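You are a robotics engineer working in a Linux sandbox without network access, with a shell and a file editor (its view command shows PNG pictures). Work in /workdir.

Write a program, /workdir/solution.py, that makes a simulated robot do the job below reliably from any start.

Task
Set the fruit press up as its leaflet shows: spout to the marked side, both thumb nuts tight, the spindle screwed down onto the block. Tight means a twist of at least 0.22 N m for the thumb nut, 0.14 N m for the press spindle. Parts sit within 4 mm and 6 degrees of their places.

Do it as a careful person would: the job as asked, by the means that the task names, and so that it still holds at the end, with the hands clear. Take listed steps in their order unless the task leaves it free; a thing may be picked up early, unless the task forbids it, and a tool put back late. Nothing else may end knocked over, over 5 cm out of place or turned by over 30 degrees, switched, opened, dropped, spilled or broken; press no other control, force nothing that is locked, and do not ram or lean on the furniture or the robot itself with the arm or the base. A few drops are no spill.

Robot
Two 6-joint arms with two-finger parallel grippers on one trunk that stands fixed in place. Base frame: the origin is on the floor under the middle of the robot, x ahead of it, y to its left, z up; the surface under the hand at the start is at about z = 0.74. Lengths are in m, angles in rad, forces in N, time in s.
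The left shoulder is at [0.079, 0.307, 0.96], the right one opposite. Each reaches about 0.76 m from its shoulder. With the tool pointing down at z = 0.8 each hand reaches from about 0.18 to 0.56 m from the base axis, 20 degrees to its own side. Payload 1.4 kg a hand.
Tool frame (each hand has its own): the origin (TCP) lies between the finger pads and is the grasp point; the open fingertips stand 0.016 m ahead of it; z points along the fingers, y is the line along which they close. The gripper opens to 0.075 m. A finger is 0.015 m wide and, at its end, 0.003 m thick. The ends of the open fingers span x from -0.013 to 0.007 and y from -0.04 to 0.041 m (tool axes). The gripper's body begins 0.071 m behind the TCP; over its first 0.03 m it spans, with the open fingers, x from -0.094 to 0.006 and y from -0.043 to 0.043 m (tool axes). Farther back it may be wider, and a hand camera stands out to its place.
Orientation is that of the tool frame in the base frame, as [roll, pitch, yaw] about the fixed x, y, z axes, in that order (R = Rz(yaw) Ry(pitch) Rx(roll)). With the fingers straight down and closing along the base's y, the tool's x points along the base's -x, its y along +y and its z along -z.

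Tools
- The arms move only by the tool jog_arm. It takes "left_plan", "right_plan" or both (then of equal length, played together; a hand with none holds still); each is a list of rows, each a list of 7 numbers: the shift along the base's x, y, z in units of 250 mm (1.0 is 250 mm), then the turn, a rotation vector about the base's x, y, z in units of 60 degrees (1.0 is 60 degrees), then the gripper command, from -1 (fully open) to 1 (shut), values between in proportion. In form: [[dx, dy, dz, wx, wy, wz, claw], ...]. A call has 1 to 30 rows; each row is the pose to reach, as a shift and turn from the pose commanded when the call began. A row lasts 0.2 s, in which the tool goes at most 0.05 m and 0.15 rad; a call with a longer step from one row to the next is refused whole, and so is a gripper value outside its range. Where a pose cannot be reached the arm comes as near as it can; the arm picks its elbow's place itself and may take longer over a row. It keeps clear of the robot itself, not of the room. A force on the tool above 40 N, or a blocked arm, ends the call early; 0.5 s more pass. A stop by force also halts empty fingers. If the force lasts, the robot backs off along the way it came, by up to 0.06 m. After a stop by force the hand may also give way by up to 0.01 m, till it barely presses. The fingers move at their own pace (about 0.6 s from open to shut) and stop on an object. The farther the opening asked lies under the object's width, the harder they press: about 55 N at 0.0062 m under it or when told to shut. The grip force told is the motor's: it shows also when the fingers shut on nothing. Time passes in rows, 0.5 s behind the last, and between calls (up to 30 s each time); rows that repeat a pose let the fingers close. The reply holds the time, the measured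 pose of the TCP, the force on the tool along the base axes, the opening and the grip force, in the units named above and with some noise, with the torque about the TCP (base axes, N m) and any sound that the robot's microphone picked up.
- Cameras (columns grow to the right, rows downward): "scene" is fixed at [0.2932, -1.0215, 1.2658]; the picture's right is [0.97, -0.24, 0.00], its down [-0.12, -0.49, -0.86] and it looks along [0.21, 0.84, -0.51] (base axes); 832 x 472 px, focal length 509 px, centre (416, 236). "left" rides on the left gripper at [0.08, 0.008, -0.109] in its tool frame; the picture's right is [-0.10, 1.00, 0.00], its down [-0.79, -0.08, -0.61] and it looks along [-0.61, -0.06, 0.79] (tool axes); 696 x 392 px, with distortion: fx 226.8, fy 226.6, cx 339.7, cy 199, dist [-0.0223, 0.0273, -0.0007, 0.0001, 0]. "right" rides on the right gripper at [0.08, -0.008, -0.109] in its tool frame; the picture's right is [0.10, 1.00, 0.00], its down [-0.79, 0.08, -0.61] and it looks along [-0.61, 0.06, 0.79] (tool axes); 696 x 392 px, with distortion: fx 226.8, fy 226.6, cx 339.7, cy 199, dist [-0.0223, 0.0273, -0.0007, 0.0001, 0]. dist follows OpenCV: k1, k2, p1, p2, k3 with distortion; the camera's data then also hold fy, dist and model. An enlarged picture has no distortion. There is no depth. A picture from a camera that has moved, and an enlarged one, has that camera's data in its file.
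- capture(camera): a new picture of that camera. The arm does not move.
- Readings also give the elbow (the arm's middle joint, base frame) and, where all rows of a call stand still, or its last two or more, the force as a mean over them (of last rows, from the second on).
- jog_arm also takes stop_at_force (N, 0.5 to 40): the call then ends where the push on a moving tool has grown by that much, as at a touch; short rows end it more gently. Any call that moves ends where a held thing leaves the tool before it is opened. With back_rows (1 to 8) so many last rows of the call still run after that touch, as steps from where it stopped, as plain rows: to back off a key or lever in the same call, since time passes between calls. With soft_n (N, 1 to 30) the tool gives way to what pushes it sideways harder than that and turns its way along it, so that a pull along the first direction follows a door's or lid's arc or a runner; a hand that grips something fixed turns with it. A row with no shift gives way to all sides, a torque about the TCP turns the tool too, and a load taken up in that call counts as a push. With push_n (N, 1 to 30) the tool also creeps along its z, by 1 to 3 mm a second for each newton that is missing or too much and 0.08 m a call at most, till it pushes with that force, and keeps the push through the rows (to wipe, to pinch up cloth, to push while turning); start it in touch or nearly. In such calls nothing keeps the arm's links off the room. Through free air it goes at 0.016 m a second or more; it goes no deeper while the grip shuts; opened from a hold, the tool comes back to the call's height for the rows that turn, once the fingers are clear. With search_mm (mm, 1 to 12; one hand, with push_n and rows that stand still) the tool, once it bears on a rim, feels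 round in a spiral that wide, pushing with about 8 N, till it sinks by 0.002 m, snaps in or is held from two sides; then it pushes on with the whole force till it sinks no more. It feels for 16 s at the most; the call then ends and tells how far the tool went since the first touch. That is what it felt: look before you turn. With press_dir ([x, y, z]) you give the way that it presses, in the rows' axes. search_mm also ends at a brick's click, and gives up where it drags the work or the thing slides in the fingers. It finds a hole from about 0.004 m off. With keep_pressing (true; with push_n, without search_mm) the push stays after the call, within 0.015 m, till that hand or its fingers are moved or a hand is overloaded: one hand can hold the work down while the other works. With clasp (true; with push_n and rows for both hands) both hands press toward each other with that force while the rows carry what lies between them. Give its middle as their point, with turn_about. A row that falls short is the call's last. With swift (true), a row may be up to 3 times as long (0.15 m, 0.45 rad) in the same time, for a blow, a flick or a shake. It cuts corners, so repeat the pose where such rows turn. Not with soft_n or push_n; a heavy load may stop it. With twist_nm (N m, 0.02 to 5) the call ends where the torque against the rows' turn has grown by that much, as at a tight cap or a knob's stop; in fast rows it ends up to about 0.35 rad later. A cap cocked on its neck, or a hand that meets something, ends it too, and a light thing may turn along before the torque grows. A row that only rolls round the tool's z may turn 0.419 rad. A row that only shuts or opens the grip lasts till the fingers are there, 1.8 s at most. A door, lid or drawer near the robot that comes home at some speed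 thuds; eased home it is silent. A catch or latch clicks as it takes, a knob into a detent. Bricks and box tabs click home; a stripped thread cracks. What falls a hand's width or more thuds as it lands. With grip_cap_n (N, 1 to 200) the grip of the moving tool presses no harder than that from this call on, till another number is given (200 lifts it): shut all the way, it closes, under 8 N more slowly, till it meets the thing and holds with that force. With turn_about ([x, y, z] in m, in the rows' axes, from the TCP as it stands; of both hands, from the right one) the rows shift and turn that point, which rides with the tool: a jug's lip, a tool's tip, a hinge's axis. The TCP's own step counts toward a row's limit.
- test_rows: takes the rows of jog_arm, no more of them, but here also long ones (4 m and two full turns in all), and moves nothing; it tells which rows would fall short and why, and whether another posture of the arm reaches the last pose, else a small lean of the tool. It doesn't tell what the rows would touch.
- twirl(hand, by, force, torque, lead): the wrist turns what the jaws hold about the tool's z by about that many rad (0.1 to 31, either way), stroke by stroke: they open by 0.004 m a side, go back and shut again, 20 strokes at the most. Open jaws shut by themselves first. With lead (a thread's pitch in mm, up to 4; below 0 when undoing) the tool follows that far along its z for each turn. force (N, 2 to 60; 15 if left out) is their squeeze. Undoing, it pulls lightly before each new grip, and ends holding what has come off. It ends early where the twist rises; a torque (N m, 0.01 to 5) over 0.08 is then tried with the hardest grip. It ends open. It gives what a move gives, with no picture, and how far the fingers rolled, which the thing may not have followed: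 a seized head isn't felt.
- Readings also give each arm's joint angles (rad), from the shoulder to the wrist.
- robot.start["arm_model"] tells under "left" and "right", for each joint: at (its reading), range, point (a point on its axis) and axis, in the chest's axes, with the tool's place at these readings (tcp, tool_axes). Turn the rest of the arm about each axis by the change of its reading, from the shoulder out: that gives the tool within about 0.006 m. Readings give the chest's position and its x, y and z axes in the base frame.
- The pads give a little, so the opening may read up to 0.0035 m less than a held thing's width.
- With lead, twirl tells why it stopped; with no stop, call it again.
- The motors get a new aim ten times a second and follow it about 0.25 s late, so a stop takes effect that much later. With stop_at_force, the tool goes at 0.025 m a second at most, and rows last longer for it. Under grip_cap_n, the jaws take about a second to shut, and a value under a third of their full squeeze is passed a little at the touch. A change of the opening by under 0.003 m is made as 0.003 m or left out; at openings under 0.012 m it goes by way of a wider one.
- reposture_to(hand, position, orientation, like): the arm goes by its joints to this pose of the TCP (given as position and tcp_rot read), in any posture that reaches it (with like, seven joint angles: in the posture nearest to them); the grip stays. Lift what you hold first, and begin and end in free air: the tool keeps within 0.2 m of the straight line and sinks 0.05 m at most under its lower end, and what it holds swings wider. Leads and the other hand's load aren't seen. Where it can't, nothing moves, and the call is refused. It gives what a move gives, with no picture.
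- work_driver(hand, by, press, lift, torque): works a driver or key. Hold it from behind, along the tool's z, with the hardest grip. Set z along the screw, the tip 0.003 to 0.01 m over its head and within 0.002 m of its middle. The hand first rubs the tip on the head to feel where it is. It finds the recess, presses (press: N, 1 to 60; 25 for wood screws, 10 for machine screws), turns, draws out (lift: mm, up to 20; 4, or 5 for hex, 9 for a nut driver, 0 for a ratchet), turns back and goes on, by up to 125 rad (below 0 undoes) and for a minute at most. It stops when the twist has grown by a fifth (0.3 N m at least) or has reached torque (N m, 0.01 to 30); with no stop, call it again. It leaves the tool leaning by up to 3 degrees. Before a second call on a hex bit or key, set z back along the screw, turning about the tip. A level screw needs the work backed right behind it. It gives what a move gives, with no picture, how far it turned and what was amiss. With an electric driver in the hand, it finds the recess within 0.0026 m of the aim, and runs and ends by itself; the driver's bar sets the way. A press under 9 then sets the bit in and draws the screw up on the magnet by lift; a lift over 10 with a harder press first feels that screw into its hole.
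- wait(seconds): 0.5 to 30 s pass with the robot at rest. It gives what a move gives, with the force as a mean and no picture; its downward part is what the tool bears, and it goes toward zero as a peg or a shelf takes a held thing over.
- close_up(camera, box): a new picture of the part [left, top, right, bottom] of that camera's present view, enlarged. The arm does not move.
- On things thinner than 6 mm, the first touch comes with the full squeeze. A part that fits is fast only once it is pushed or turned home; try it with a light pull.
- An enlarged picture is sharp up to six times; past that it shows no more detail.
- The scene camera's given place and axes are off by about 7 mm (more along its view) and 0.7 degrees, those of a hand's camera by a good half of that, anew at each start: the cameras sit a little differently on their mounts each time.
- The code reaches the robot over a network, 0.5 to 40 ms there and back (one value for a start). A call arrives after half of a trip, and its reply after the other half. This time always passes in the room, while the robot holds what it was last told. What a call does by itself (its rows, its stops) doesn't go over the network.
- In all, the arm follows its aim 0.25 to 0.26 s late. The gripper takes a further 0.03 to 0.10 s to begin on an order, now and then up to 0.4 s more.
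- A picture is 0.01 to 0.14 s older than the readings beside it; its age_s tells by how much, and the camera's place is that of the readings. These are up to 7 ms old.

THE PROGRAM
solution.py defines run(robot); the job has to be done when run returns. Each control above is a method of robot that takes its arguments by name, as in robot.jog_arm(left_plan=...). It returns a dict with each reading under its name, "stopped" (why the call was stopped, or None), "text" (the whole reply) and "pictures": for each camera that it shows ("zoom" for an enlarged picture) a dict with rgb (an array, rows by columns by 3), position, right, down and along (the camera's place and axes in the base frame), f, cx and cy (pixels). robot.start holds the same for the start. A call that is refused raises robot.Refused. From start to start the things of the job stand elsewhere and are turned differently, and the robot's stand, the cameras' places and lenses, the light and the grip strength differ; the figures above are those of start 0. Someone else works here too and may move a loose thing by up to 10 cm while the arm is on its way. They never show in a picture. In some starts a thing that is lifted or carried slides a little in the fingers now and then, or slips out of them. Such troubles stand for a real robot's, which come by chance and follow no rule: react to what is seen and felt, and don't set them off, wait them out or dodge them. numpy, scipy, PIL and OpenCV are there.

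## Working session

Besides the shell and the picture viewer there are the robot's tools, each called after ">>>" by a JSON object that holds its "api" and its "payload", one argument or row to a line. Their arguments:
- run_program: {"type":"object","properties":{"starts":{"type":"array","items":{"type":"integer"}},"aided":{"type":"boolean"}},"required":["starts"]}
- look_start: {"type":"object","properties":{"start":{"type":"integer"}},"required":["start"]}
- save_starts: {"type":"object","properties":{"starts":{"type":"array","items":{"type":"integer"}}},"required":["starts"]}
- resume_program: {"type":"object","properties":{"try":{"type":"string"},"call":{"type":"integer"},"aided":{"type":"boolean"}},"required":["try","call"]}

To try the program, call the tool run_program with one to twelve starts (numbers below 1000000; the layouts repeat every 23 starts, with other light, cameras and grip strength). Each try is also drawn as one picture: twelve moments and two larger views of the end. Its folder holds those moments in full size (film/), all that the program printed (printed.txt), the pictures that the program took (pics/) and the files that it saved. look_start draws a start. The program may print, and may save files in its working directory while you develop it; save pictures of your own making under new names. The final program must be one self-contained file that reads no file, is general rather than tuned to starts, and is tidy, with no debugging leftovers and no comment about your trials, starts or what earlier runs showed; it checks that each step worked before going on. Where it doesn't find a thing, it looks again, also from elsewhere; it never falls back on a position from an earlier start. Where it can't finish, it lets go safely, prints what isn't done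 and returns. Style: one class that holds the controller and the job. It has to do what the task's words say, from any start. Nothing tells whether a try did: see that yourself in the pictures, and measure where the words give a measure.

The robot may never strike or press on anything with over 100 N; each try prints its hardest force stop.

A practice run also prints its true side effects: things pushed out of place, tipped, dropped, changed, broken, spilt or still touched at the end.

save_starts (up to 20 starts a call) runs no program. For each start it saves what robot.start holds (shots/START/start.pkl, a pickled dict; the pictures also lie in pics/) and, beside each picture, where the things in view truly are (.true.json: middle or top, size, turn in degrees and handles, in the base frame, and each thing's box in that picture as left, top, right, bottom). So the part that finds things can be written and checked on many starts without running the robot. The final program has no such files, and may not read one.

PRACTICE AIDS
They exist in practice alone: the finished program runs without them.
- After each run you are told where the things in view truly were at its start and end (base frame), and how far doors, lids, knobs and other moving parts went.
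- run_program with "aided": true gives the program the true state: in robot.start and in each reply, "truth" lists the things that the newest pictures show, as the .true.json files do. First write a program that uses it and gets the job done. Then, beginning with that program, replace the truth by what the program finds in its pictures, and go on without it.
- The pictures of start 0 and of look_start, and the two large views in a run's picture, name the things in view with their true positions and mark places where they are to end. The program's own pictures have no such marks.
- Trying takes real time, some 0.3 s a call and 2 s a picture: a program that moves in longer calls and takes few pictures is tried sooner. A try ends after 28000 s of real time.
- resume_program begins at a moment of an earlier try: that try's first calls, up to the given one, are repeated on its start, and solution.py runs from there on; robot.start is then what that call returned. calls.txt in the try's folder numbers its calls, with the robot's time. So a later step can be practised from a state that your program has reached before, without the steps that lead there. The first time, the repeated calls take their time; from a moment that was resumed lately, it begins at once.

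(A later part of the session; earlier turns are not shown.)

View /tmp/m.png

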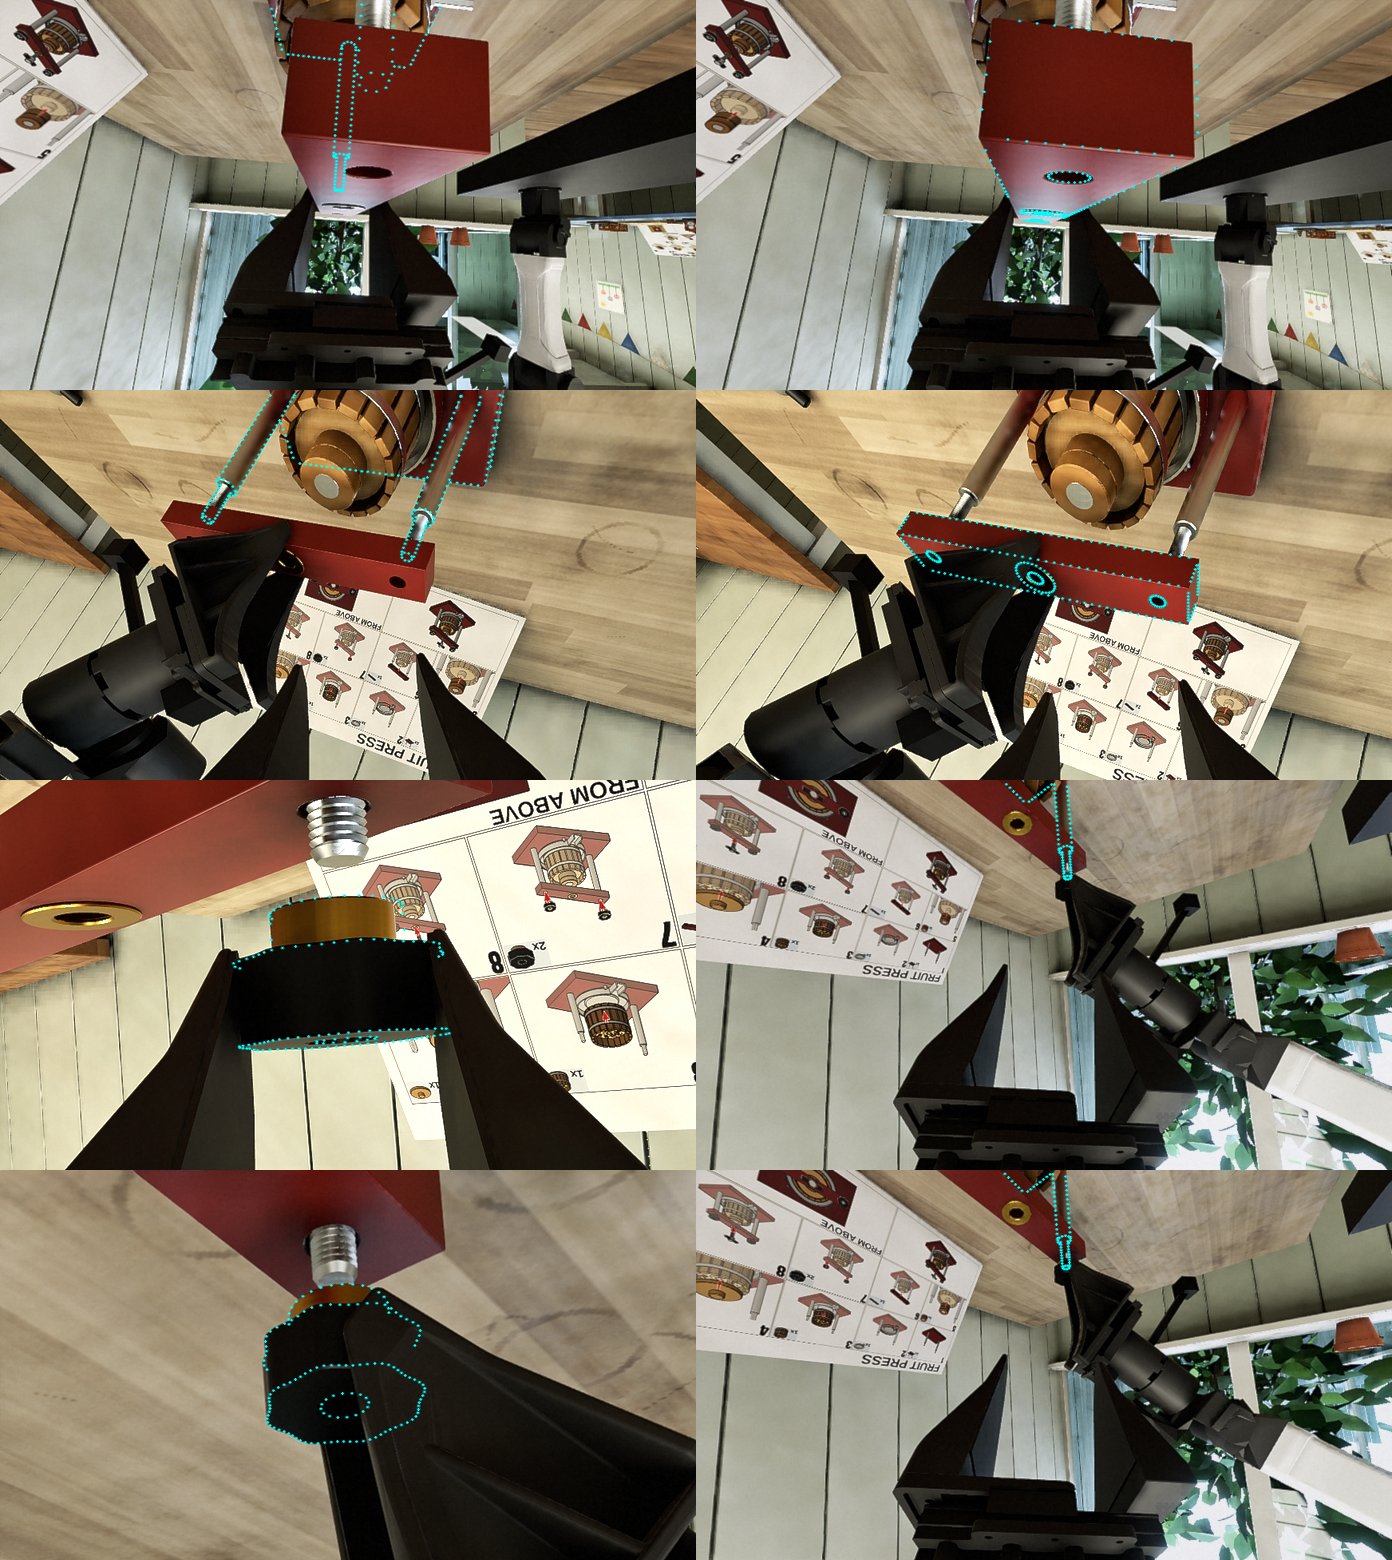

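```bash
cd /workdir; ls; ls src dev runs; wc -l src/*; cat dev/build.sh
```

```text
dev
pics
runs
shots
solution.py
src
start0
dev:
am.py
am2.py
am3.py
am4.py
build.sh
devp.py
e1.py
e2.py
e3.py
e4.py
e5.py
e6.py
e7.py
gb.py
gb0.pkl
gb1.pkl
gb2.py
hook.py
kin.py
lib.py
mont.py
rlog.py
shapes0.py
shapes1.py
t1.py
t10.py
t11.py
t12.py
t2.py
t3.py
t4.py
t5.py
t6.py
t7.py
t8.py
t9.py
truth.json
vis.py
xlib.py

runs:
002_start0
003_start0
004_start0
005_start0
006_start1
007_start1
007_start2
007_start3
007_start4
008_start2
009_start2
010_start2
011_start2
012_start2
013_start2

src:
a_geometry.py
b_parts.py
c_arm.py
d_vision.py
e_grips.py
f_hands.py
g_sight.py
i_move.py
k_screw.py
  212 src/a_geometry.py
   73 src/b_parts.py
  139 src/c_arm.py
  128 src/d_vision.py
   58 src/e_grips.py
  180 src/f_hands.py
  154 src/g_sight.py
  193 src/i_move.py
   27 src/k_screw.py
 1164 total
#!/bin/bash
# build.sh [experiment]
cd /workdir; python - "$@" <<'P'
import glob,sys,os
out=''
for f in sorted(glob.glob('src/*.py')):
    s=open(f).read().rstrip('\n')+'\n'
    if len(sys.argv)>1 and f.endswith('z_run.py'): continue
    out+=('' if not out else '\n' if s.startswith('    ') else '\n\n')+s
if len(sys.argv)>1:
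    out+=open('dev/hook.py').read()
    out+='SNAP=%r\n'%(open(os.environ['SNAP'],'rb').read() if os.environ.get('SNAP') else None)
    for a in sys.argv[1:]: out+=open(f'dev/{a}.py').read()
open('solution.py','w').write(out); compile(out,'s','exec'); print(out.count('\n'),'lines')
P
```

```bash
cd /workdir; cat src/a_geometry.py src/b_parts.py src/e_grips.py
```

```text
"""Sets the fruit press up: pan, basket, plate, block, beam, thumb nuts, spindle.

The hand cameras find each part by matching its outline. The press frame serves as the
reference that corrects the arms' readings. One hand works while the other one watches.
Poses are 4 x 4 matrices in the base frame; a part's origin is the middle of its foot.
"""
import cv2
import numpy as np
from numpy.linalg import inv, norm
from scipy.optimize import least_squares
from scipy.sparse import csr_matrix
from scipy.sparse.csgraph import dijkstra
from scipy.spatial import ConvexHull
from scipy.spatial.transform import Rotation

PI = np.pi
EYE = np.eye(4)
TABLE_Z = 0.74
SIDE = {"left": 1, "right": -1}
OTHER = {"left": "right", "right": "left"}


# Poses. All of these also take stacks of poses.

def shift(x=0.0, y=0.0, z=0.0):
    offsets = np.stack(np.broadcast_arrays(x, y, z), -1)
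    pose = np.zeros(offsets.shape[:-1] + (4, 4)) + EYE
    pose[..., :3, 3] = offsets
    return pose


def turn(axis, angle):
    i, j = {"x": (1, 2), "y": (2, 0), "z": (0, 1)}[axis]
    pose = np.zeros(np.shape(angle) + (4, 4)) + EYE
    pose[..., i, i] = pose[..., j, j] = np.cos(angle)
    pose[..., j, i] = np.sin(angle)
    pose[..., i, j] = -np.sin(angle)
    return pose


def rigid(rotation, position):
    pose = shift(*np.moveaxis(np.asarray(position, float), -1, 0))
    pose[..., :3, :3] = rotation
    return pose


def apply(pose, points):
    return np.atleast_2d(points) @ np.swapaxes(pose[..., :3, :3], -1, -2) + pose[..., None, :3, 3]


def nudge(pose, delta):
    """The pose shifted by delta[:3] and turned about its own origin by delta[3:]."""
    spin = Rotation.from_rotvec(delta[..., 3:]).as_matrix()
    return rigid(spin @ pose[..., :3, :3], pose[..., :3, 3] + delta[..., :3])


def gap(start, end):
    """The nudge that leads from start to end."""
    spin = end[..., :3, :3] @ np.swapaxes(start[..., :3, :3], -1, -2)
    return np.concatenate([(end - start)[..., :3, 3], Rotation.from_matrix(spin).as_rotvec()], -1)


def blend(start, end, count):
    return nudge(start, np.linspace(0, 1, count)[:, None] * gap(start, end))


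def yaw_of(pose):
    return np.arctan2(pose[1, 0], pose[0, 0])


def lean_of(pose):
    return np.arccos(np.clip(pose[2, 2], -1, 1))


def wrap(angle, period=2 * PI):
    return (angle + period / 2) % period - period / 2


def unit(vectors):
    return vectors / (norm(vectors, axis=-1, keepdims=True) + 1e-12)


def carried(covariance, lever):
    """The covariance of a pose, told for a point at this lever from its origin."""
    jacobian = np.eye(6)
    jacobian[:3, 3:] = np.cross(np.eye(3), lever).T
    return jacobian @ covariance @ jacobian.T


def spread(across, up, lean, yaw):
    return np.diag(np.square([across, across, up, lean, lean, yaw]))


# Shapes: edges that a camera can match, and solids that block a hand or a view.

def ring(radius, z, count, place=EYE, arc=(0, 2 * PI), lobes=0.0):
    angles = arc[0] + (arc[1] - arc[0]) * (np.arange(count)[:, None] + [0.5, 0.501]) / count
    radii = radius + lobes * np.cos(8 * angles)
    pairs = apply(place, np.stack([radii * np.cos(angles), radii * np.sin(angles), 0 * angles + z], -1))
    return [("edge", pairs[:, 0], unit(pairs[:, 1] - pairs[:, 0]))]


def line(start, end, count, place=EYE):
    start, end = apply(place, [start, end])
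    points = start + (np.arange(count)[:, None] + 0.5) / count * (end - start)
    return [("edge", points, np.tile(unit(end - start), (count, 1)))]


def tube(radius, low, high, count=0, place=EYE, bore=-1.0):
    """A cylinder along z, with count points on each of its two outlines."""
    return [("tube", inv(place), radius, low, high, bore, count)]


def hull(corners):
    corners = np.array(corners, float)
    mesh = ConvexHull(corners)
    return [("hull", np.unique(mesh.equations.round(7), axis=0), corners[mesh.simplices])]


def box(low, high, counts=None):
    spans = np.array([low, high], float).T
    corners = [(x, y, z) for x in spans[0] for y in spans[1] for z in spans[2]]
    parts = hull(corners)
    for axis, count in enumerate(counts or ()):
        for corner in corners:
            if count and corner[axis] == low[axis]:
                inset = np.eye(3)[axis] * 0.003
                parts += line(corner + inset, np.where(inset > 0, high, corner) - inset, count)
    return parts


def skin(solid):
    """Balls (x, y, z, radius) that stand for a solid when it is checked for clearance."""
    if solid[0] == "hull":
        weights = np.array([(a, b, 24 - a - b) for a in range(25) for b in range(25 - a)]) / 24
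        points = (weights @ solid[2]).reshape(-1, 3)
        points = points[np.unique((points / 0.014).round(), axis=0, return_index=True)[1]]
        sides = np.linspace(solid[2], np.roll(solid[2], 1, axis=1), 4).reshape(-1, 3)
        points = np.unique(np.vstack([sides, points]).round(5), axis=0)
        return np.c_[points, np.zeros(len(points))]
    _, local, radius, low, high, _, _ = solid
    if high - low > 2.2 * radius:
        heights = np.linspace(low + radius, high - radius, int((high - low) / radius) + 1)
        return np.c_[apply(inv(local), np.outer(heights, [0, 0, 1])), 0 * heights + radius]
    heights = np.linspace(low, high, int((high - low) / 0.03) + 2)
    points = np.vstack([ring(radius, z, int(radius * 450) + 4, inv(local))[0][1] for z in heights])
    return np.c_[points, np.zeros(len(points))]


def shape(parts, pad=0.0):
    edges = [part for part in parts if part[0] == "edge"] or [("edge", np.zeros((0, 3)), np.zeros((0, 3)))]
    solids = [part for part in parts if part[0] != "edge"]
    points = np.vstack([edge[1] for edge in edges])
    balls = np.vstack([skin(solid) for solid in solids]) + [0, 0, 0, pad] if solids else np.c_[points, 0 * points[:, 0]]
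    middle = (balls[:, :3].min(0) + balls[:, :3].max(0)) / 2
    return dict(points=points, tangents=np.vstack([edge[2] for edge in edges]), solids=solids, balls=balls,
                middle=middle, radius=(norm(balls[:, :3] - middle, axis=1) + balls[:, 3]).max())


def distance(form, points):
    """How far points (in the shape's axes) are from the shape; below zero inside it."""
    result = np.full(len(points), np.inf)
    for solid in form["solids"]:
        if solid[0] == "hull":
            away = (points @ solid[1][:, :3].T + solid[1][:, 3]).max(1)
        else:
            _, local, radius, low, high, bore, _ = solid
            x, y, z = apply(local, points).T
            sides = np.array([np.maximum(np.hypot(x, y) - radius, bore - np.hypot(x, y)),
                              np.maximum(low - z, z - high)])
            away = np.hypot(*np.maximum(sides, 0)) + np.minimum(sides.max(0), 0)
        result = np.minimum(result, away)
    return result


def hidden(form, eye, points, pad):
    """Which points (in the shape's axes) the shape, grown by pad, hides from the eye."""
    result = np.zeros(len(points), bool)
    for solid in form["solids"]:
        if solid[0] == "hull":
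            outside = points @ solid[1][:, :3].T + solid[1][:, 3] - pad
            rate = (eye - points) @ solid[1][:, :3].T + 1e-12
            enter = np.where(rate < 0, -outside / rate, 0).max(1)
            leave = np.where(rate > 0, -outside / rate, 1).min(1)
            result |= np.maximum(enter, 0) < np.minimum(leave, 1)
        else:
            _, local, radius, low, high, bore, _ = solid
            start = apply(local, points)
            ray = apply(local, eye) - start + 1e-12
            ends = np.clip((np.array([[low - pad], [high + pad]]) - start[:, 2]) / ray[:, 2], 0, 1)
            enter, leave = ends.min(0), ends.max(0)
            nearest = -(start[:, :2] * ray[:, :2]).sum(1) / (ray[:, :2] ** 2).sum(1)
            steps = np.array([np.clip(nearest, enter, leave), enter, leave])
            off_axis = norm(start[:, :2] + steps[..., None] * ray[:, :2], axis=2)
            result |= (enter < leave) & (off_axis[0] < radius + pad) & (off_axis[1:].max(0) > bore - pad)
    return result


def contours(form, eye):
    """Points and tangents of the shape's edges, with the outlines of its cylinders for this eye."""
    points, tangents = [form["points"]], [form["tangents"]]
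    for solid in form["solids"]:
        if solid[0] == "tube" and solid[6]:
            _, local, radius, low, high, _, count = solid
            x, y, _ = apply(local, eye)[0]
            angles = np.arctan2(y, x) + np.repeat([-1, 1], count) * np.arccos(radius / max(np.hypot(x, y), radius))
            heights = np.tile(low + (high - low) * (np.arange(count) + 0.5) / count, 2)
            points.append(apply(inv(local), np.c_[radius * np.cos(angles), radius * np.sin(angles), heights]))
            tangents.append(np.tile(local[2, :3], (2 * count, 1)))
    return np.vstack(points), np.vstack(tangents)


# The parts of the press. The frame's x runs through its posts; the spout's side is -y.

POST_X, POST_TOP, STUD_TOP, BASE_TOP = 0.088, 0.155, 0.192, 0.025
BEAM_TOP, BAR_Z = 0.021, 0.0852
PINS = turn("z", np.radians([45, 135, -70, -110])) @ shift(x=0.072)
ACROSS = turn("y", PI / 2)


def frame_shape():
    parts = box((-0.111, -0.079, 0.0044), (0.111, 0.079, 0.024), (30, 24, 0))
    for post in shift(x=np.array([-POST_X, POST_X])):
        parts += (tube(0.0082, BASE_TOP, POST_TOP, 20, post) + ring(0.0082, 0.026, 12, post)
                  + ring(0.0082, POST_TOP, 12, post) + tube(0.0046, POST_TOP, STUD_TOP - 0.001, 10, post)
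                  + ring(0.004, STUD_TOP - 0.0005, 8, post))
    for pin in PINS:
        parts += tube(0.0035, BASE_TOP, BASE_TOP + 0.012, 0, pin)
    return shape(parts)


def pan_shape():
    arc = (0.22 - PI / 2, 1.5 * PI - 0.22)
    parts = (tube(0.066, 0.002, 0.0213, 4, bore=0.063) + tube(0.064, 0, 0.004) + tube(0.04, 0, 0.009)
             + ring(0.066, 0.0213, 70, arc=arc) + ring(0.063, 0.0213, 70, arc=arc) + ring(0.066, 0.0023, 50, arc=arc)
             + ring(0.0427, 0.0044, 30) + ring(0.04, 0.009, 44) + box((-0.013, -0.0974, 0.006), (0.013, -0.065, 0.008)))
    for side in (-1, 1):
        inner, outer = 0.0099 * side, 0.0131 * side
        parts += (box((min(inner, outer), -0.0974, 0.006), (max(inner, outer), -0.065, 0.0193))
                  + line((outer, -0.0974, 0.006), (outer, -0.0974, 0.0193), 6))
        for x, z in ((inner, 0.0193), (outer, 0.0193), (outer, 0.006)):
            parts += line((x, -0.068, z), (x, -0.0964, z), 12)
    return shape(parts)


def basket_shape():
    parts = (tube(0.051, 0, 0.084, bore=0.0442) + tube(0.0442, 0, 0.062)
             + ring(0.051, 0.084, 72) + ring(0.0442, 0.084, 72))
    for low, high in ((0.0092, 0.0202), (0.0573, 0.0666)):
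        parts += tube(0.0522, low, high, 4, bore=0.051) + ring(0.0522, low, 50) + ring(0.0522, high, 50)
    return shape(parts)


def plate_shape():
    return shape(tube(0.0421, 0.001, 0.0103, 3) + tube(0.0407, 0, 0.012) + ring(0.0421, 0.0103, 70)
                 + ring(0.0407, 0.012, 50) + ring(0.0416, 0.0003, 50) + tube(0.0128, 0.012, 0.0258, 6)
                 + tube(0.011, 0.012, 0.028) + ring(0.0128, 0.0126, 24) + ring(0.0128, 0.0258, 24) + ring(0.011, 0.028, 24))


def spindle_shape():
    bar = shift(z=BAR_Z) @ ACROSS
    return shape(tube(0.0044, 0.001, 0.03, 12) + ring(0.0036, 0, 12) + tube(0.0059, 0.03, 0.0747, 20)
                 + ring(0.0059, 0.03, 10) + tube(0.011, 0.0747, 0.094, 8) + ring(0.011, 0.0747, 24)
                 + ring(0.011, 0.094, 24) + tube(0.0066, -0.0281, 0.0281, 30, bar)
                 + ring(0.0066, -0.0281, 16, bar) + ring(0.0066, 0.0281, 16, bar))


SHAPES = {
    "frame": frame_shape(),
    "pan": pan_shape(),
    "basket": basket_shape(),
    "plate": plate_shape(),
    "block": shape(tube(0.0238, 0, 0.0307, 12) + ring(0.024, 0.0307, 50) + ring(0.0237, 0, 50)
                   + ring(0.0238, 0.0158, 30) + ring(0.011, 0.0319, 40)),
    "beam": shape(box((-0.1078, -0.0178, 0), (0.1078, 0.0178, BEAM_TOP), (36, 10, 5))
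                  + ring(0.0051, BEAM_TOP, 20, shift(x=-POST_X)) + ring(0.0051, BEAM_TOP, 20, shift(x=POST_X))
                  + ring(0.0142, 0.022, 30) + ring(0.0054, 0.022, 20)),
    "nut": shape(tube(0.0163, 0.008, 0.0212) + tube(0.0109, 0, 0.008, 3) + ring(0.0109, 0, 30)
                 + ring(0.0052, 0.0212, 16) + ring(0.0169, 0.0212, 72, lobes=0.00066) + ring(0.0169, 0.008, 56, lobes=0.00066)),
    "spindle": spindle_shape(),
    "rest": shape(box((-0.075, -0.025, 0), (0.075, 0.025, 0.0414), (40, 14, 12))
                  + ring(0.0062, 0.0414, 20, shift(x=0.05))),
    "leaflet": shape(hull([(x, y, z) for x in (-0.215, 0.215) for y, z in ((0, 0), (0.14, 0.265), (0.25, 0))])),
}
SHAPES["nut 1"] = SHAPES["nut 2"] = SHAPES["nut"]
# How the parts are gripped and where they go.

TILTS = np.radians([-30, -20, -10, 0, 10, 20, 30, 40, 45, 50])
ANY_WAY = turn("z", np.arange(24) * PI / 12)
EITHER_WAY = turn("z", np.array([0, PI]))
ONE_WAY = EYE[None]
RUN_UP, LIFT, HOVER = 0.05, 0.035, 0.015
ROUGH = 1.5
EXITS = unit(np.array([(0, 0, 1), (0, -0.6, 0.8), (0, -0.9, 0.4), (0, -1, 0)]))[:, None] * np.arange(9)[:, None] * 0.02


def grips(poses, width, penalty=0.0):
    """Tool poses in a part's axes, each with the width between the jaws and a cost."""
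    return [(pose, width, penalty) for pose in poses]


def wall_grips(radius, z, bearings, width):
    return [grip for bearing in np.radians(bearings) for side in (-1, 1)
            for grip in grips(turn("z", bearing) @ pinch((radius, 0, z), side * PI / 2, TILTS[2:]), width)]


def beam_grips():
    """Level grips across the beam, and grips that lean outward to fetch it from afar."""
    level = [grip for x in (-0.06, -0.045, -0.03, -0.015, 0, 0.02, 0.04)
             for grip in grips(pinch((x, 0, 0.012), 0, TILTS), 0.036, 300 * x * x)]
    leaning = [grip for x in (-0.06, -0.03, 0, 0.03, 0.06) for lean in np.radians([-21, -17, -12, -7, 7, 12, 17, 21])
               for grip in grips(shift(x, 0, 0.008 + 0.03 * abs(lean)) @ turn("x", lean) @ pinch((0, 0, 0), 0, TILTS[1:8:2]),
                                 0.036, ROUGH + 8 * abs(lean) + 300 * x * x)]
    return level + leaning


def spindle_grips():
    """Grips on the shank, and grips on the handle to fetch it from afar."""
    tilts = np.radians([-105, -90, -75, -60, -50, -40, 60, 70, 80, 90, 100, 110, 120, 130, 140])
    shank = shift(z=0.047) @ turn("z", np.radians([[75], [90], [105]])) @ pinch((0, 0, 0), 0, tilts) @ shift(z=-0.003)
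    handle = np.vstack([shift(z=BAR_Z) @ turn("x", -PI / 2) @ turn("z", way) @ shift(x, 0, 0.003) @ turn("z", skew)
                        @ pinch((0, 0, 0), 0, TILTS[4:]) for way in (0, PI) for x in (-0.021, 0.021) for skew in (-0.4, 0, 0.4)])
    return grips(shank.reshape(-1, 4, 4), 0.012) + grips(handle, 0.013, ROUGH)


def handling(choices, turns, on, at, depth):
    """How a part is handled: its grips, the turns that leave it alike, what it sits on, where, and how deep in."""
    poses, widths, penalties = (np.array(column) for column in zip(*choices))
    return dict(grips=poses, widths=widths, penalties=penalties, gape=min(widths.max() + 0.02, FULL_GAPE),
                turns=turns, on=on, at=at, depth=depth)


NUT_GRIPS = grips(pinch((0, 0, 0.0155), 0, TILTS), 0.033)
PARTS = {
    "pan": handling(wall_grips(0.0645, 0.0145, range(-60, 241, 15), 0.003), ONE_WAY, "frame", shift(z=BASE_TOP), 0.012),
    "basket": handling(wall_grips(0.0476, 0.076, [0], 0.007), ANY_WAY, "pan", shift(z=0.004), 0.018),
    "plate": handling(grips(pinch((0, 0, 0.0235), 0, TILTS), 0.025), ANY_WAY, "basket", shift(z=0.062), 0.023),
    "block": handling(grips(pinch((0, 0, 0.02), 0, TILTS), 0.048), ANY_WAY, "plate", shift(z=0.012), 0.016),
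    "beam": handling(beam_grips(), EITHER_WAY, "frame", shift(z=POST_TOP), STUD_TOP - POST_TOP),
    "nut 1": handling(NUT_GRIPS, ANY_WAY, "frame", shift(-POST_X, 0, STUD_TOP - 0.008), 0.008),
    "nut 2": handling(NUT_GRIPS, ANY_WAY, "frame", shift(POST_X, 0, STUD_TOP - 0.008), 0.008),
    "spindle": handling(spindle_grips(), EITHER_WAY, "beam", shift(z=-0.008), 0.03),
}
```

```bash
cd /workdir; cat src/c_arm.py src/f_hands.py
```

```text
# The arm. Joints: base, shoulder, elbow, wrist pitch, wrist swing, roll.

LINKS = (("z", (0.02, 0, 0)), ("y", (0, 0, 0.264)), ("y", (-0.06, 0, 0.245)),
         ("y", (0, 0, 0.074)), ("x", (0, 0, 0)), ("z", (0.044, 0, 0.1663)))
LOWEST = np.array([-2.5, -1.536, 0.48, -1.536, -1.45, -2.059])
HIGHEST = np.array([2.5, 2.059, 3.054, 1.536, 1.45, 2.059])
# An arm's errors: six zero errors, six sags, the shift and turn of its stand, the turn of its camera.
USUAL_ERRORS = np.array([0] * 6 + [0, 0.03, -0.02, 0.09, 0.07, 0] + [0, 0, 0, 0, -0.015, 0] + [0] * 3)
ERROR_SPREAD = np.array([0.003, 0.015, 0.02, 0.05, 0.03, 0.04, 0.001, 0.015, 0.03, 0.05, 0.07, 0.001,
                         0.015, 0.007, 0.007, 0.006, 0.009, 0.007, 0.007, 0.007, 0.007])
FULL_GAPE = 0.075
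PINCH = np.array([-0.001, 0, 0.009])


def finger(side):
    tip = [(0.006, 0, 0.016), (-0.004, 0, 0.016), (0.006, 0.0035, 0.016), (-0.004, 0.003, 0.016)]
    knee = [(0.007, 0, -0.0145), (-0.034, 0, -0.0145), (0.007, 0.0074, -0.0145), (-0.034, 0.007, -0.0145)]
    root = [(0.007, 0.003, -0.066), (0.007, 0.027, -0.066), (0.007, 0.022, -0.05), (-0.094, 0, -0.066),
            (-0.094, 0.018, -0.066), (-0.094, 0, -0.046), (-0.094, 0.018, -0.046), (-0.045, 0.027, -0.066)]
    return shape(hull(np.multiply(tip + knee, [1, side, 1])) + hull(np.multiply(knee + root, [1, side, 1])))


def fingertips():
    """The outlines of the open fingers as the hand's camera sees them."""
    strokes = [((0.006, 0.0035, 0.015), (0.007, 0.00735, -0.0145), 20),
               ((0.007, 0.00735, -0.0145), (0.007, 0.0133, -0.03), 12),
               ((-0.0025, 0, 0.015), (-0.0209, 0, -0.005), 16),
               ((0.006, 0.0007, 0.016), (0.006, 0.0023, 0.016), 4)]
    return shape([edge for side in (-1, 1) for start, end, count in strokes
                  for edge in line(start, end, count, np.diag([1, side, 1, 1]) @ shift(y=FULL_GAPE / 2))])


FINGERS = {side: finger(side) for side in (-1, 1)}
FINGERTIPS = fingertips()
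ARM_SHAPES = {
    2: shape(tube(0.035, 0.02, 0.27, place=shift(x=-0.06))),
    3: shape(tube(0.036, -0.04, 0.06) + tube(0.038, -0.115, -0.02, place=shift(z=0.07) @ ACROSS)),
    6: shape(box((-0.094, -0.043, -0.086), (0.006, 0.043, -0.06)) + tube(0.03, -0.2, -0.075, place=shift(x=-0.044))
             + tube(0.018, -0.125, -0.075, place=shift(x=-0.086))
             + tube(0.008, -0.02, 0.065, place=shift(z=-0.116) @ ACROSS), pad=0.004),
}
CAMERA_SHAPE = shape(box((-0.015, -0.014, -0.026), (0.015, 0.014, 0.001)), pad=0.004)
TRUNK = shape(box((-0.08, -0.46, 0.8), (0.183, 0.46, 0.868)) + tube(0.035, 0.8, 1.6, place=shift(x=-0.02)))


def camera_mount(hand):
    return turn("z", 0.0976 * SIDE[hand]) @ shift(x=0.0805, z=-0.109) @ turn("y", -0.6588) @ turn("z", PI / 2)


def shoulder(hand):
    return shift(0.06, 0.3 * SIDE[hand], 0.96)


def links(hand, joints):
    """The frames of the six joints and of the tool."""
    pose, frames = shoulder(hand), []
    for index, (axis, reach) in enumerate(LINKS):
        frames.append(pose @ turn(axis, joints[..., index]))
        pose = frames[-1] @ shift(*reach)
    return frames + [pose]


def solve(hand, tool):
    """The joint angles for a tool pose; the elbow comes out straight where it is out of reach."""
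    wrist = apply(tool, -np.array(LINKS[5][1]))[..., 0, :] - shoulder(hand)[:3, 3]
    base = np.arctan2(wrist[..., 1], wrist[..., 0])
    axes = turn("z", -base) @ tool
    pitch = np.arctan2(axes[..., 0, 2], axes[..., 2, 2]) % (2 * PI)
    out = np.hypot(wrist[..., 0], wrist[..., 1]) - 0.02 - 0.074 * np.sin(pitch)
    up = wrist[..., 2] - 0.074 * np.cos(pitch)
    upper, fore = 0.264, np.hypot(0.06, 0.245)
    bend = np.arccos(np.clip((out ** 2 + up ** 2 - upper ** 2 - fore ** 2) / (2 * upper * fore), -1, 1))
    lift = np.arctan2(out, up) - np.arctan2(fore * np.sin(bend), upper + fore * np.cos(bend))
    elbow = bend + np.arctan2(0.06, 0.245)
    return np.stack([base, lift, elbow, pitch - lift - elbow, -np.arcsin(np.clip(axes[..., 1, 2], -1, 1)),
                     np.arctan2(axes[..., 1, 0], axes[..., 1, 1])], -1)


def slack(joints):
    return np.minimum(joints - LOWEST, HIGHEST - joints).min(-1)


def levers(frames):
    """The lever of the hand's weight about each joint."""
    weight = apply(frames[5], (0, 0, 0.04))[..., 0, :]
    return np.stack([-np.cross(frame[..., :3, "xyz".index(axis)], weight - frame[..., :3, 3])[..., 2]
                     for frame, (axis, _) in zip(frames, LINKS)], -1)


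def pinch(point, heading, tilt):
    """The tool pose that pinches a point, jaws level, the fingers tilted toward the heading."""
    return shift(*point) @ turn("z", heading) @ turn("y", PI - np.asarray(tilt)) @ shift(*-PINCH)


def sagged(hand, joints, errors):
    """By how much the joints stand off their readings: zero errors, and sag under the hand's weight."""
    return errors[:6] + errors[6:12] * levers(links(hand, joints))


def stand(hand, errors):
    return nudge(shoulder(hand), errors[12:18]) @ inv(shoulder(hand))


def true_links(hand, joints, errors):
    """The frames of the joints and of the tool where they truly are at these readings."""
    return stand(hand, errors) @ np.array(links(hand, joints + sagged(hand, joints, errors)))


def clearance(movers, obstacles, floor=TABLE_Z):
    """The room (up to 0.06) that shapes have among obstacles, for each of their stacked poses."""
    points = np.concatenate([apply(poses, form["balls"][:, :3]) for form, poses in movers], -2)
    radii = np.concatenate([form["balls"][:, 3] for form, _ in movers])
    room = np.minimum(points[..., 2] - floor, 0.06 + radii)
    squares = np.einsum("...i,...i", points, points)
    for form, pose in obstacles:
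        middle = apply(pose, form["middle"])[0]
        near = squares - 2 * points @ middle + middle @ middle < (form["radius"] + 0.06 + radii) ** 2
        if near.any():
            room[near] = np.minimum(room[near], distance(form, apply(inv(pose), points[near])))
    return (room - radii).min(-1)


def lazy_path(lengths, passable):
    """The shortest way from node 0 to node 1 whose edges are all passable, or None."""
    checked = set()
    while True:
        total, previous = dijkstra(csr_matrix(lengths), indices=1, return_predecessors=True)
        if np.isinf(total[0]):
            return None
        path = [0]
        while path[-1] != 1:
            path.append(previous[path[-1]])
        fresh = [edge for edge in zip(path, path[1:]) if edge not in checked]
        barred = [edge for edge in fresh if not passable(*edge)]
        if not barred:
            return path
        checked.update(fresh)
        for a, b in barred:
            lengths[a, b] = lengths[b, a] = 0
MARGIN = 0.02
ROW_UNITS = np.repeat([0.25, PI / 3], 3)
EFFORT = np.array([0.5, 0.4, 0.35, 0.25, 0.2, 0.25])


class Press:
    """The controller of both arms and the job of setting the press up."""

    def __init__(self, robot):
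        self.robot, self.reading = robot, robot.start
        self.random = np.random.default_rng(0)
        self.places, self.sights = {}, []
        self.held = dict.fromkeys(SIDE)
        self.gape = dict.fromkeys(SIDE, FULL_GAPE)
        self.errors = dict.fromkeys(SIDE, USUAL_ERRORS)
        self.lenses = {hand: robot.start["pictures"][hand] for hand in SIDE}
        self.mounts = {hand: camera_mount(hand) for hand in SIDE}
        self.first_joints = {hand: self.joints(hand) for hand in SIDE}
        self.aims = {hand: self.read_pose(hand) for hand in SIDE}

    # Where the arms are.

    def read_pose(self, hand):
        spin = Rotation.from_euler("xyz", self.reading[hand + "_tcp_rot"])
        return rigid(spin.as_matrix(), self.reading[hand + "_position"])

    def joints(self, hand):
        return solve(hand, self.read_pose(hand))

    def tool(self, hand, joints=None):
        return true_links(hand, self.joints(hand) if joints is None else joints, self.errors[hand])[-1]

    def joints_for(self, hand, tools):
        """The joint readings at which the tool truly stands at these poses."""
        errors = self.errors[hand]
        joints = solve(hand, inv(stand(hand, errors)) @ tools)
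        return joints - sagged(hand, joints - sagged(hand, joints, errors), errors)

    def mount(self, hand):
        return nudge(EYE, np.r_[0, 0, 0, self.errors[hand][18:]]) @ self.mounts[hand]

    def arm(self, hand, joints=None, gape=None, load=None):
        """The shapes and poses of an arm and of what it holds."""
        frames = true_links(hand, self.joints(hand) if joints is None else joints, self.errors[hand])
        gape = self.reading[hand + "_grip_width"] if gape is None else gape
        load = load or self.held[hand]
        bodies = [(form, frames[index]) for index, form in ARM_SHAPES.items()]
        bodies += [(form, frames[-1] @ shift(y=side * gape / 2)) for side, form in FINGERS.items()]
        bodies.append((CAMERA_SHAPE, frames[-1] @ self.mounts[hand]))
        return bodies + ([(SHAPES[load[0]], frames[-1] @ load[1])] if load else [])

    def things(self, *without):
        bodies = [(SHAPES[name], pose) for name, pose in self.places.items() if name not in without]
        return bodies + [(TRUNK, EYE)]

    # Moving.

    def play(self, hand, path, gapes=None, **options):
        """Sends an arm through joint angles, one row each. Tells why it stopped, if it did."""
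        poses = links(hand, path)[-1]
        gapes = np.broadcast_to(self.gape[hand] if gapes is None else gapes, len(poses))
        for first in range(0, len(poses), 30):
            part = slice(first, first + 30)
            rows = np.c_[gap(self.read_pose(hand), poses[part]) / ROW_UNITS, 1 - 2 * gapes[part] / FULL_GAPE]
            self.gape[hand] = gapes[part][-1]
            self.reading = self.robot.jog_arm(**{hand + "_plan": rows.tolist()}, **options)
            self.aims[hand] = nudge(self.aims[hand], rows[-1, :6] * ROW_UNITS)
            if self.reading["stopped"]:
                self.aims[hand] = self.read_pose(hand)
                return self.reading["stopped"]
        return None

    def paced(self, hand, corners, pace, obstacles=None):
        """Rows along a path of joint angles, easing in and out, and slower where obstacles are near."""
        fine = np.vstack([np.linspace(a, b, 30) for a, b in zip(corners, corners[1:])])
        tools = links(hand, fine)[-1]
        steps = gap(tools[:-1], tools[1:])
        rows = np.max([norm(steps[:, :3], axis=1) / 0.04, norm(steps[:, 3:], axis=1) / 0.125,
                       abs(np.diff(fine, axis=0)).max(1) / 0.2], 0)
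        if obstacles:
            rows /= np.clip(clearance(self.arm(hand, fine[1:]), obstacles) / 0.04, 0.3, 1)
        rows = np.r_[0, np.cumsum(rows + 1e-9)] / pace
        count = np.arange(1, int(rows[-1]) + 4)
        marks = np.cumsum(np.minimum(np.minimum(count, count[::-1]), 2.5))
        return np.stack([np.interp(marks / marks[-1] * rows[-1], rows, column) for column in fine.T], -1)

    def glide(self, hand, goal, pace=0.4, **options):
        """Moves the tool in a straight line."""
        corners = self.joints_for(hand, blend(self.tool(hand), goal, 8))
        return self.play(hand, self.paced(hand, corners, pace), **options)

    def settle(self, hand, goal, tolerance=0.0006):
        """Takes up what friction has left between the tool and its goal."""
        for _ in range(5):
            miss = gap(self.tool(hand), goal)
            if norm(miss[:3]) < tolerance and norm(miss[3:]) < 15 * tolerance:
                return
            if norm(miss[:3]) > 0.004 or norm(miss[3:]) > 0.04:
                self.glide(hand, goal, 0.2)
            else:
                self.play(hand, self.joints_for(hand, goal)[None])

    def relax(self, hand):
        """Takes back the lead that the command has gained on the tool, under a load or against a stop."""
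        now = self.read_pose(hand)
        steps = np.linspace(0, 1, 6)[1:, None] * gap(self.aims[hand], now)
        self.play(hand, solve(hand, nudge(now, steps)))

    def jaws(self, hand, gape, **options):
        self.play(hand, np.tile(self.joints(hand), (2, 1)), gape, **options)
        return self.reading[hand + "_grip_width"]

    def waypoints(self, hand, ends):
        """Poses to pass through on a way: above and short of its ends, and scattered about."""
        axis = shift(*shoulder(hand)[:2, 3])
        tools = []
        for end in inv(axis) @ self.tool(hand, ends):
            tools.append(rigid(np.eye(3), EXITS[:, 1:].reshape(-1, 3) @ self.places["frame"][:3, :3].T) @ end)
            bearing, out = np.arctan2(end[1, 3], end[0, 3]), np.hypot(end[0, 3], end[1, 3])
            level = turn("z", -bearing) @ end
            back, up = (grid.ravel() for grid in np.meshgrid([0, 0.04, 0.09, 0.15], [0.02, 0.05, 0.09, 0.14, 0.2]))
            tools.append(turn("z", bearing) @ shift(x=-back, z=up) @ level)
            swing, reach, height, twist = self.random.uniform((-1, 0.2, 0.82, -1.4), (1, 0.55, 1.08, 1.4), (200, 4)).T
            twisted = rigid((turn("z", twist) @ level)[:, :3, :3], np.tile(level[:3, 3], (200, 1)))
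            tools.append(turn("z", bearing + swing) @ shift(x=reach - out, z=height - end[2, 3]) @ twisted)
        joints = self.joints_for(hand, axis @ np.vstack(tools))
        return joints[slack(joints) > 0.02]

    def route(self, hand, goal, margin, widening):
        """Joint angles to pass through to a goal, or None. The room kept widens from that at its ends to the margin."""
        obstacles = self.things() + self.arm(OTHER[hand])
        gape = max(self.gape[hand], self.reading[hand + "_grip_width"])
        ends = np.array([self.joints(hand), goal])
        rooms = clearance(self.arm(hand, ends, gape), obstacles)
        tips = self.tool(hand, ends)[:, :3, 3]

        def fits(joints):
            bodies = self.arm(hand, joints, gape)
            away = norm(bodies[2][1][:, None, :3, 3] - tips, axis=2)
            need = np.minimum(np.minimum(0.8 * rooms, rooms) - 0.002 + widening * away, margin).min(1)
            upright = not self.held[hand] or self.held[hand][0] == "spindle" or bodies[-1][1][:, 2, 2] > upright_limit
            return (clearance(bodies, obstacles) >= need) & upright

        def passable(a, b):
            return fits(np.linspace(a, b, int(norm((b - a) * EFFORT) / 0.011) + 3)).all()

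        upright_limit = self.arm(hand, ends)[-1][1][:, 2, 2].min() - 0.07
        if passable(*ends):
            return ends
        nodes = self.waypoints(hand, ends)
        nodes = np.vstack([ends, nodes[fits(nodes)]])
        lengths = norm((nodes[:, None] - nodes) * EFFORT, axis=2) + 0.002
        near = lengths <= np.sort(lengths, axis=1)[:, [min(14, len(nodes) - 1)]]
        path = lazy_path(lengths * (near | near.T), lambda a, b: passable(nodes[a], nodes[b]))
        if path is None:
            return None
        corners = [0]
        while corners[-1] != 1:
            later = path[path.index(corners[-1]) + 1:]
            corners.append(next((b for b in later[:0:-1] if passable(nodes[corners[-1]], nodes[b])), later[0]))
        return nodes[corners]

    def travel(self, hand, goal, margin=MARGIN):
        """Takes an arm to joint angles. Tells whether it got there."""
        routes = (self.route(hand, goal, margin, widening) for widening in (0.15, 0.05, 0.02, 0.005))
        corners = next((route for route in routes if route is not None), None)
        if corners is None:
            return False
        legs = zip(corners, corners[1:]) if self.held[hand] else [corners]
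        for leg in legs:
            rows = self.paced(hand, leg, 0.75 if self.held[hand] else 1.0, self.things())
            if self.play(hand, np.vstack([rows, leg[-1]])):
                return False
            if self.held[hand]:
                self.settle(hand, self.tool(hand, leg[-1]), 0.003)
        return True

    def park(self, hand):
        goal = np.array([0.15 * SIDE[hand], -0.55, 2.05, 1.35, 0, 0])
        return abs(self.joints(hand) - goal).max() < 0.1 or self.travel(hand, goal)
```

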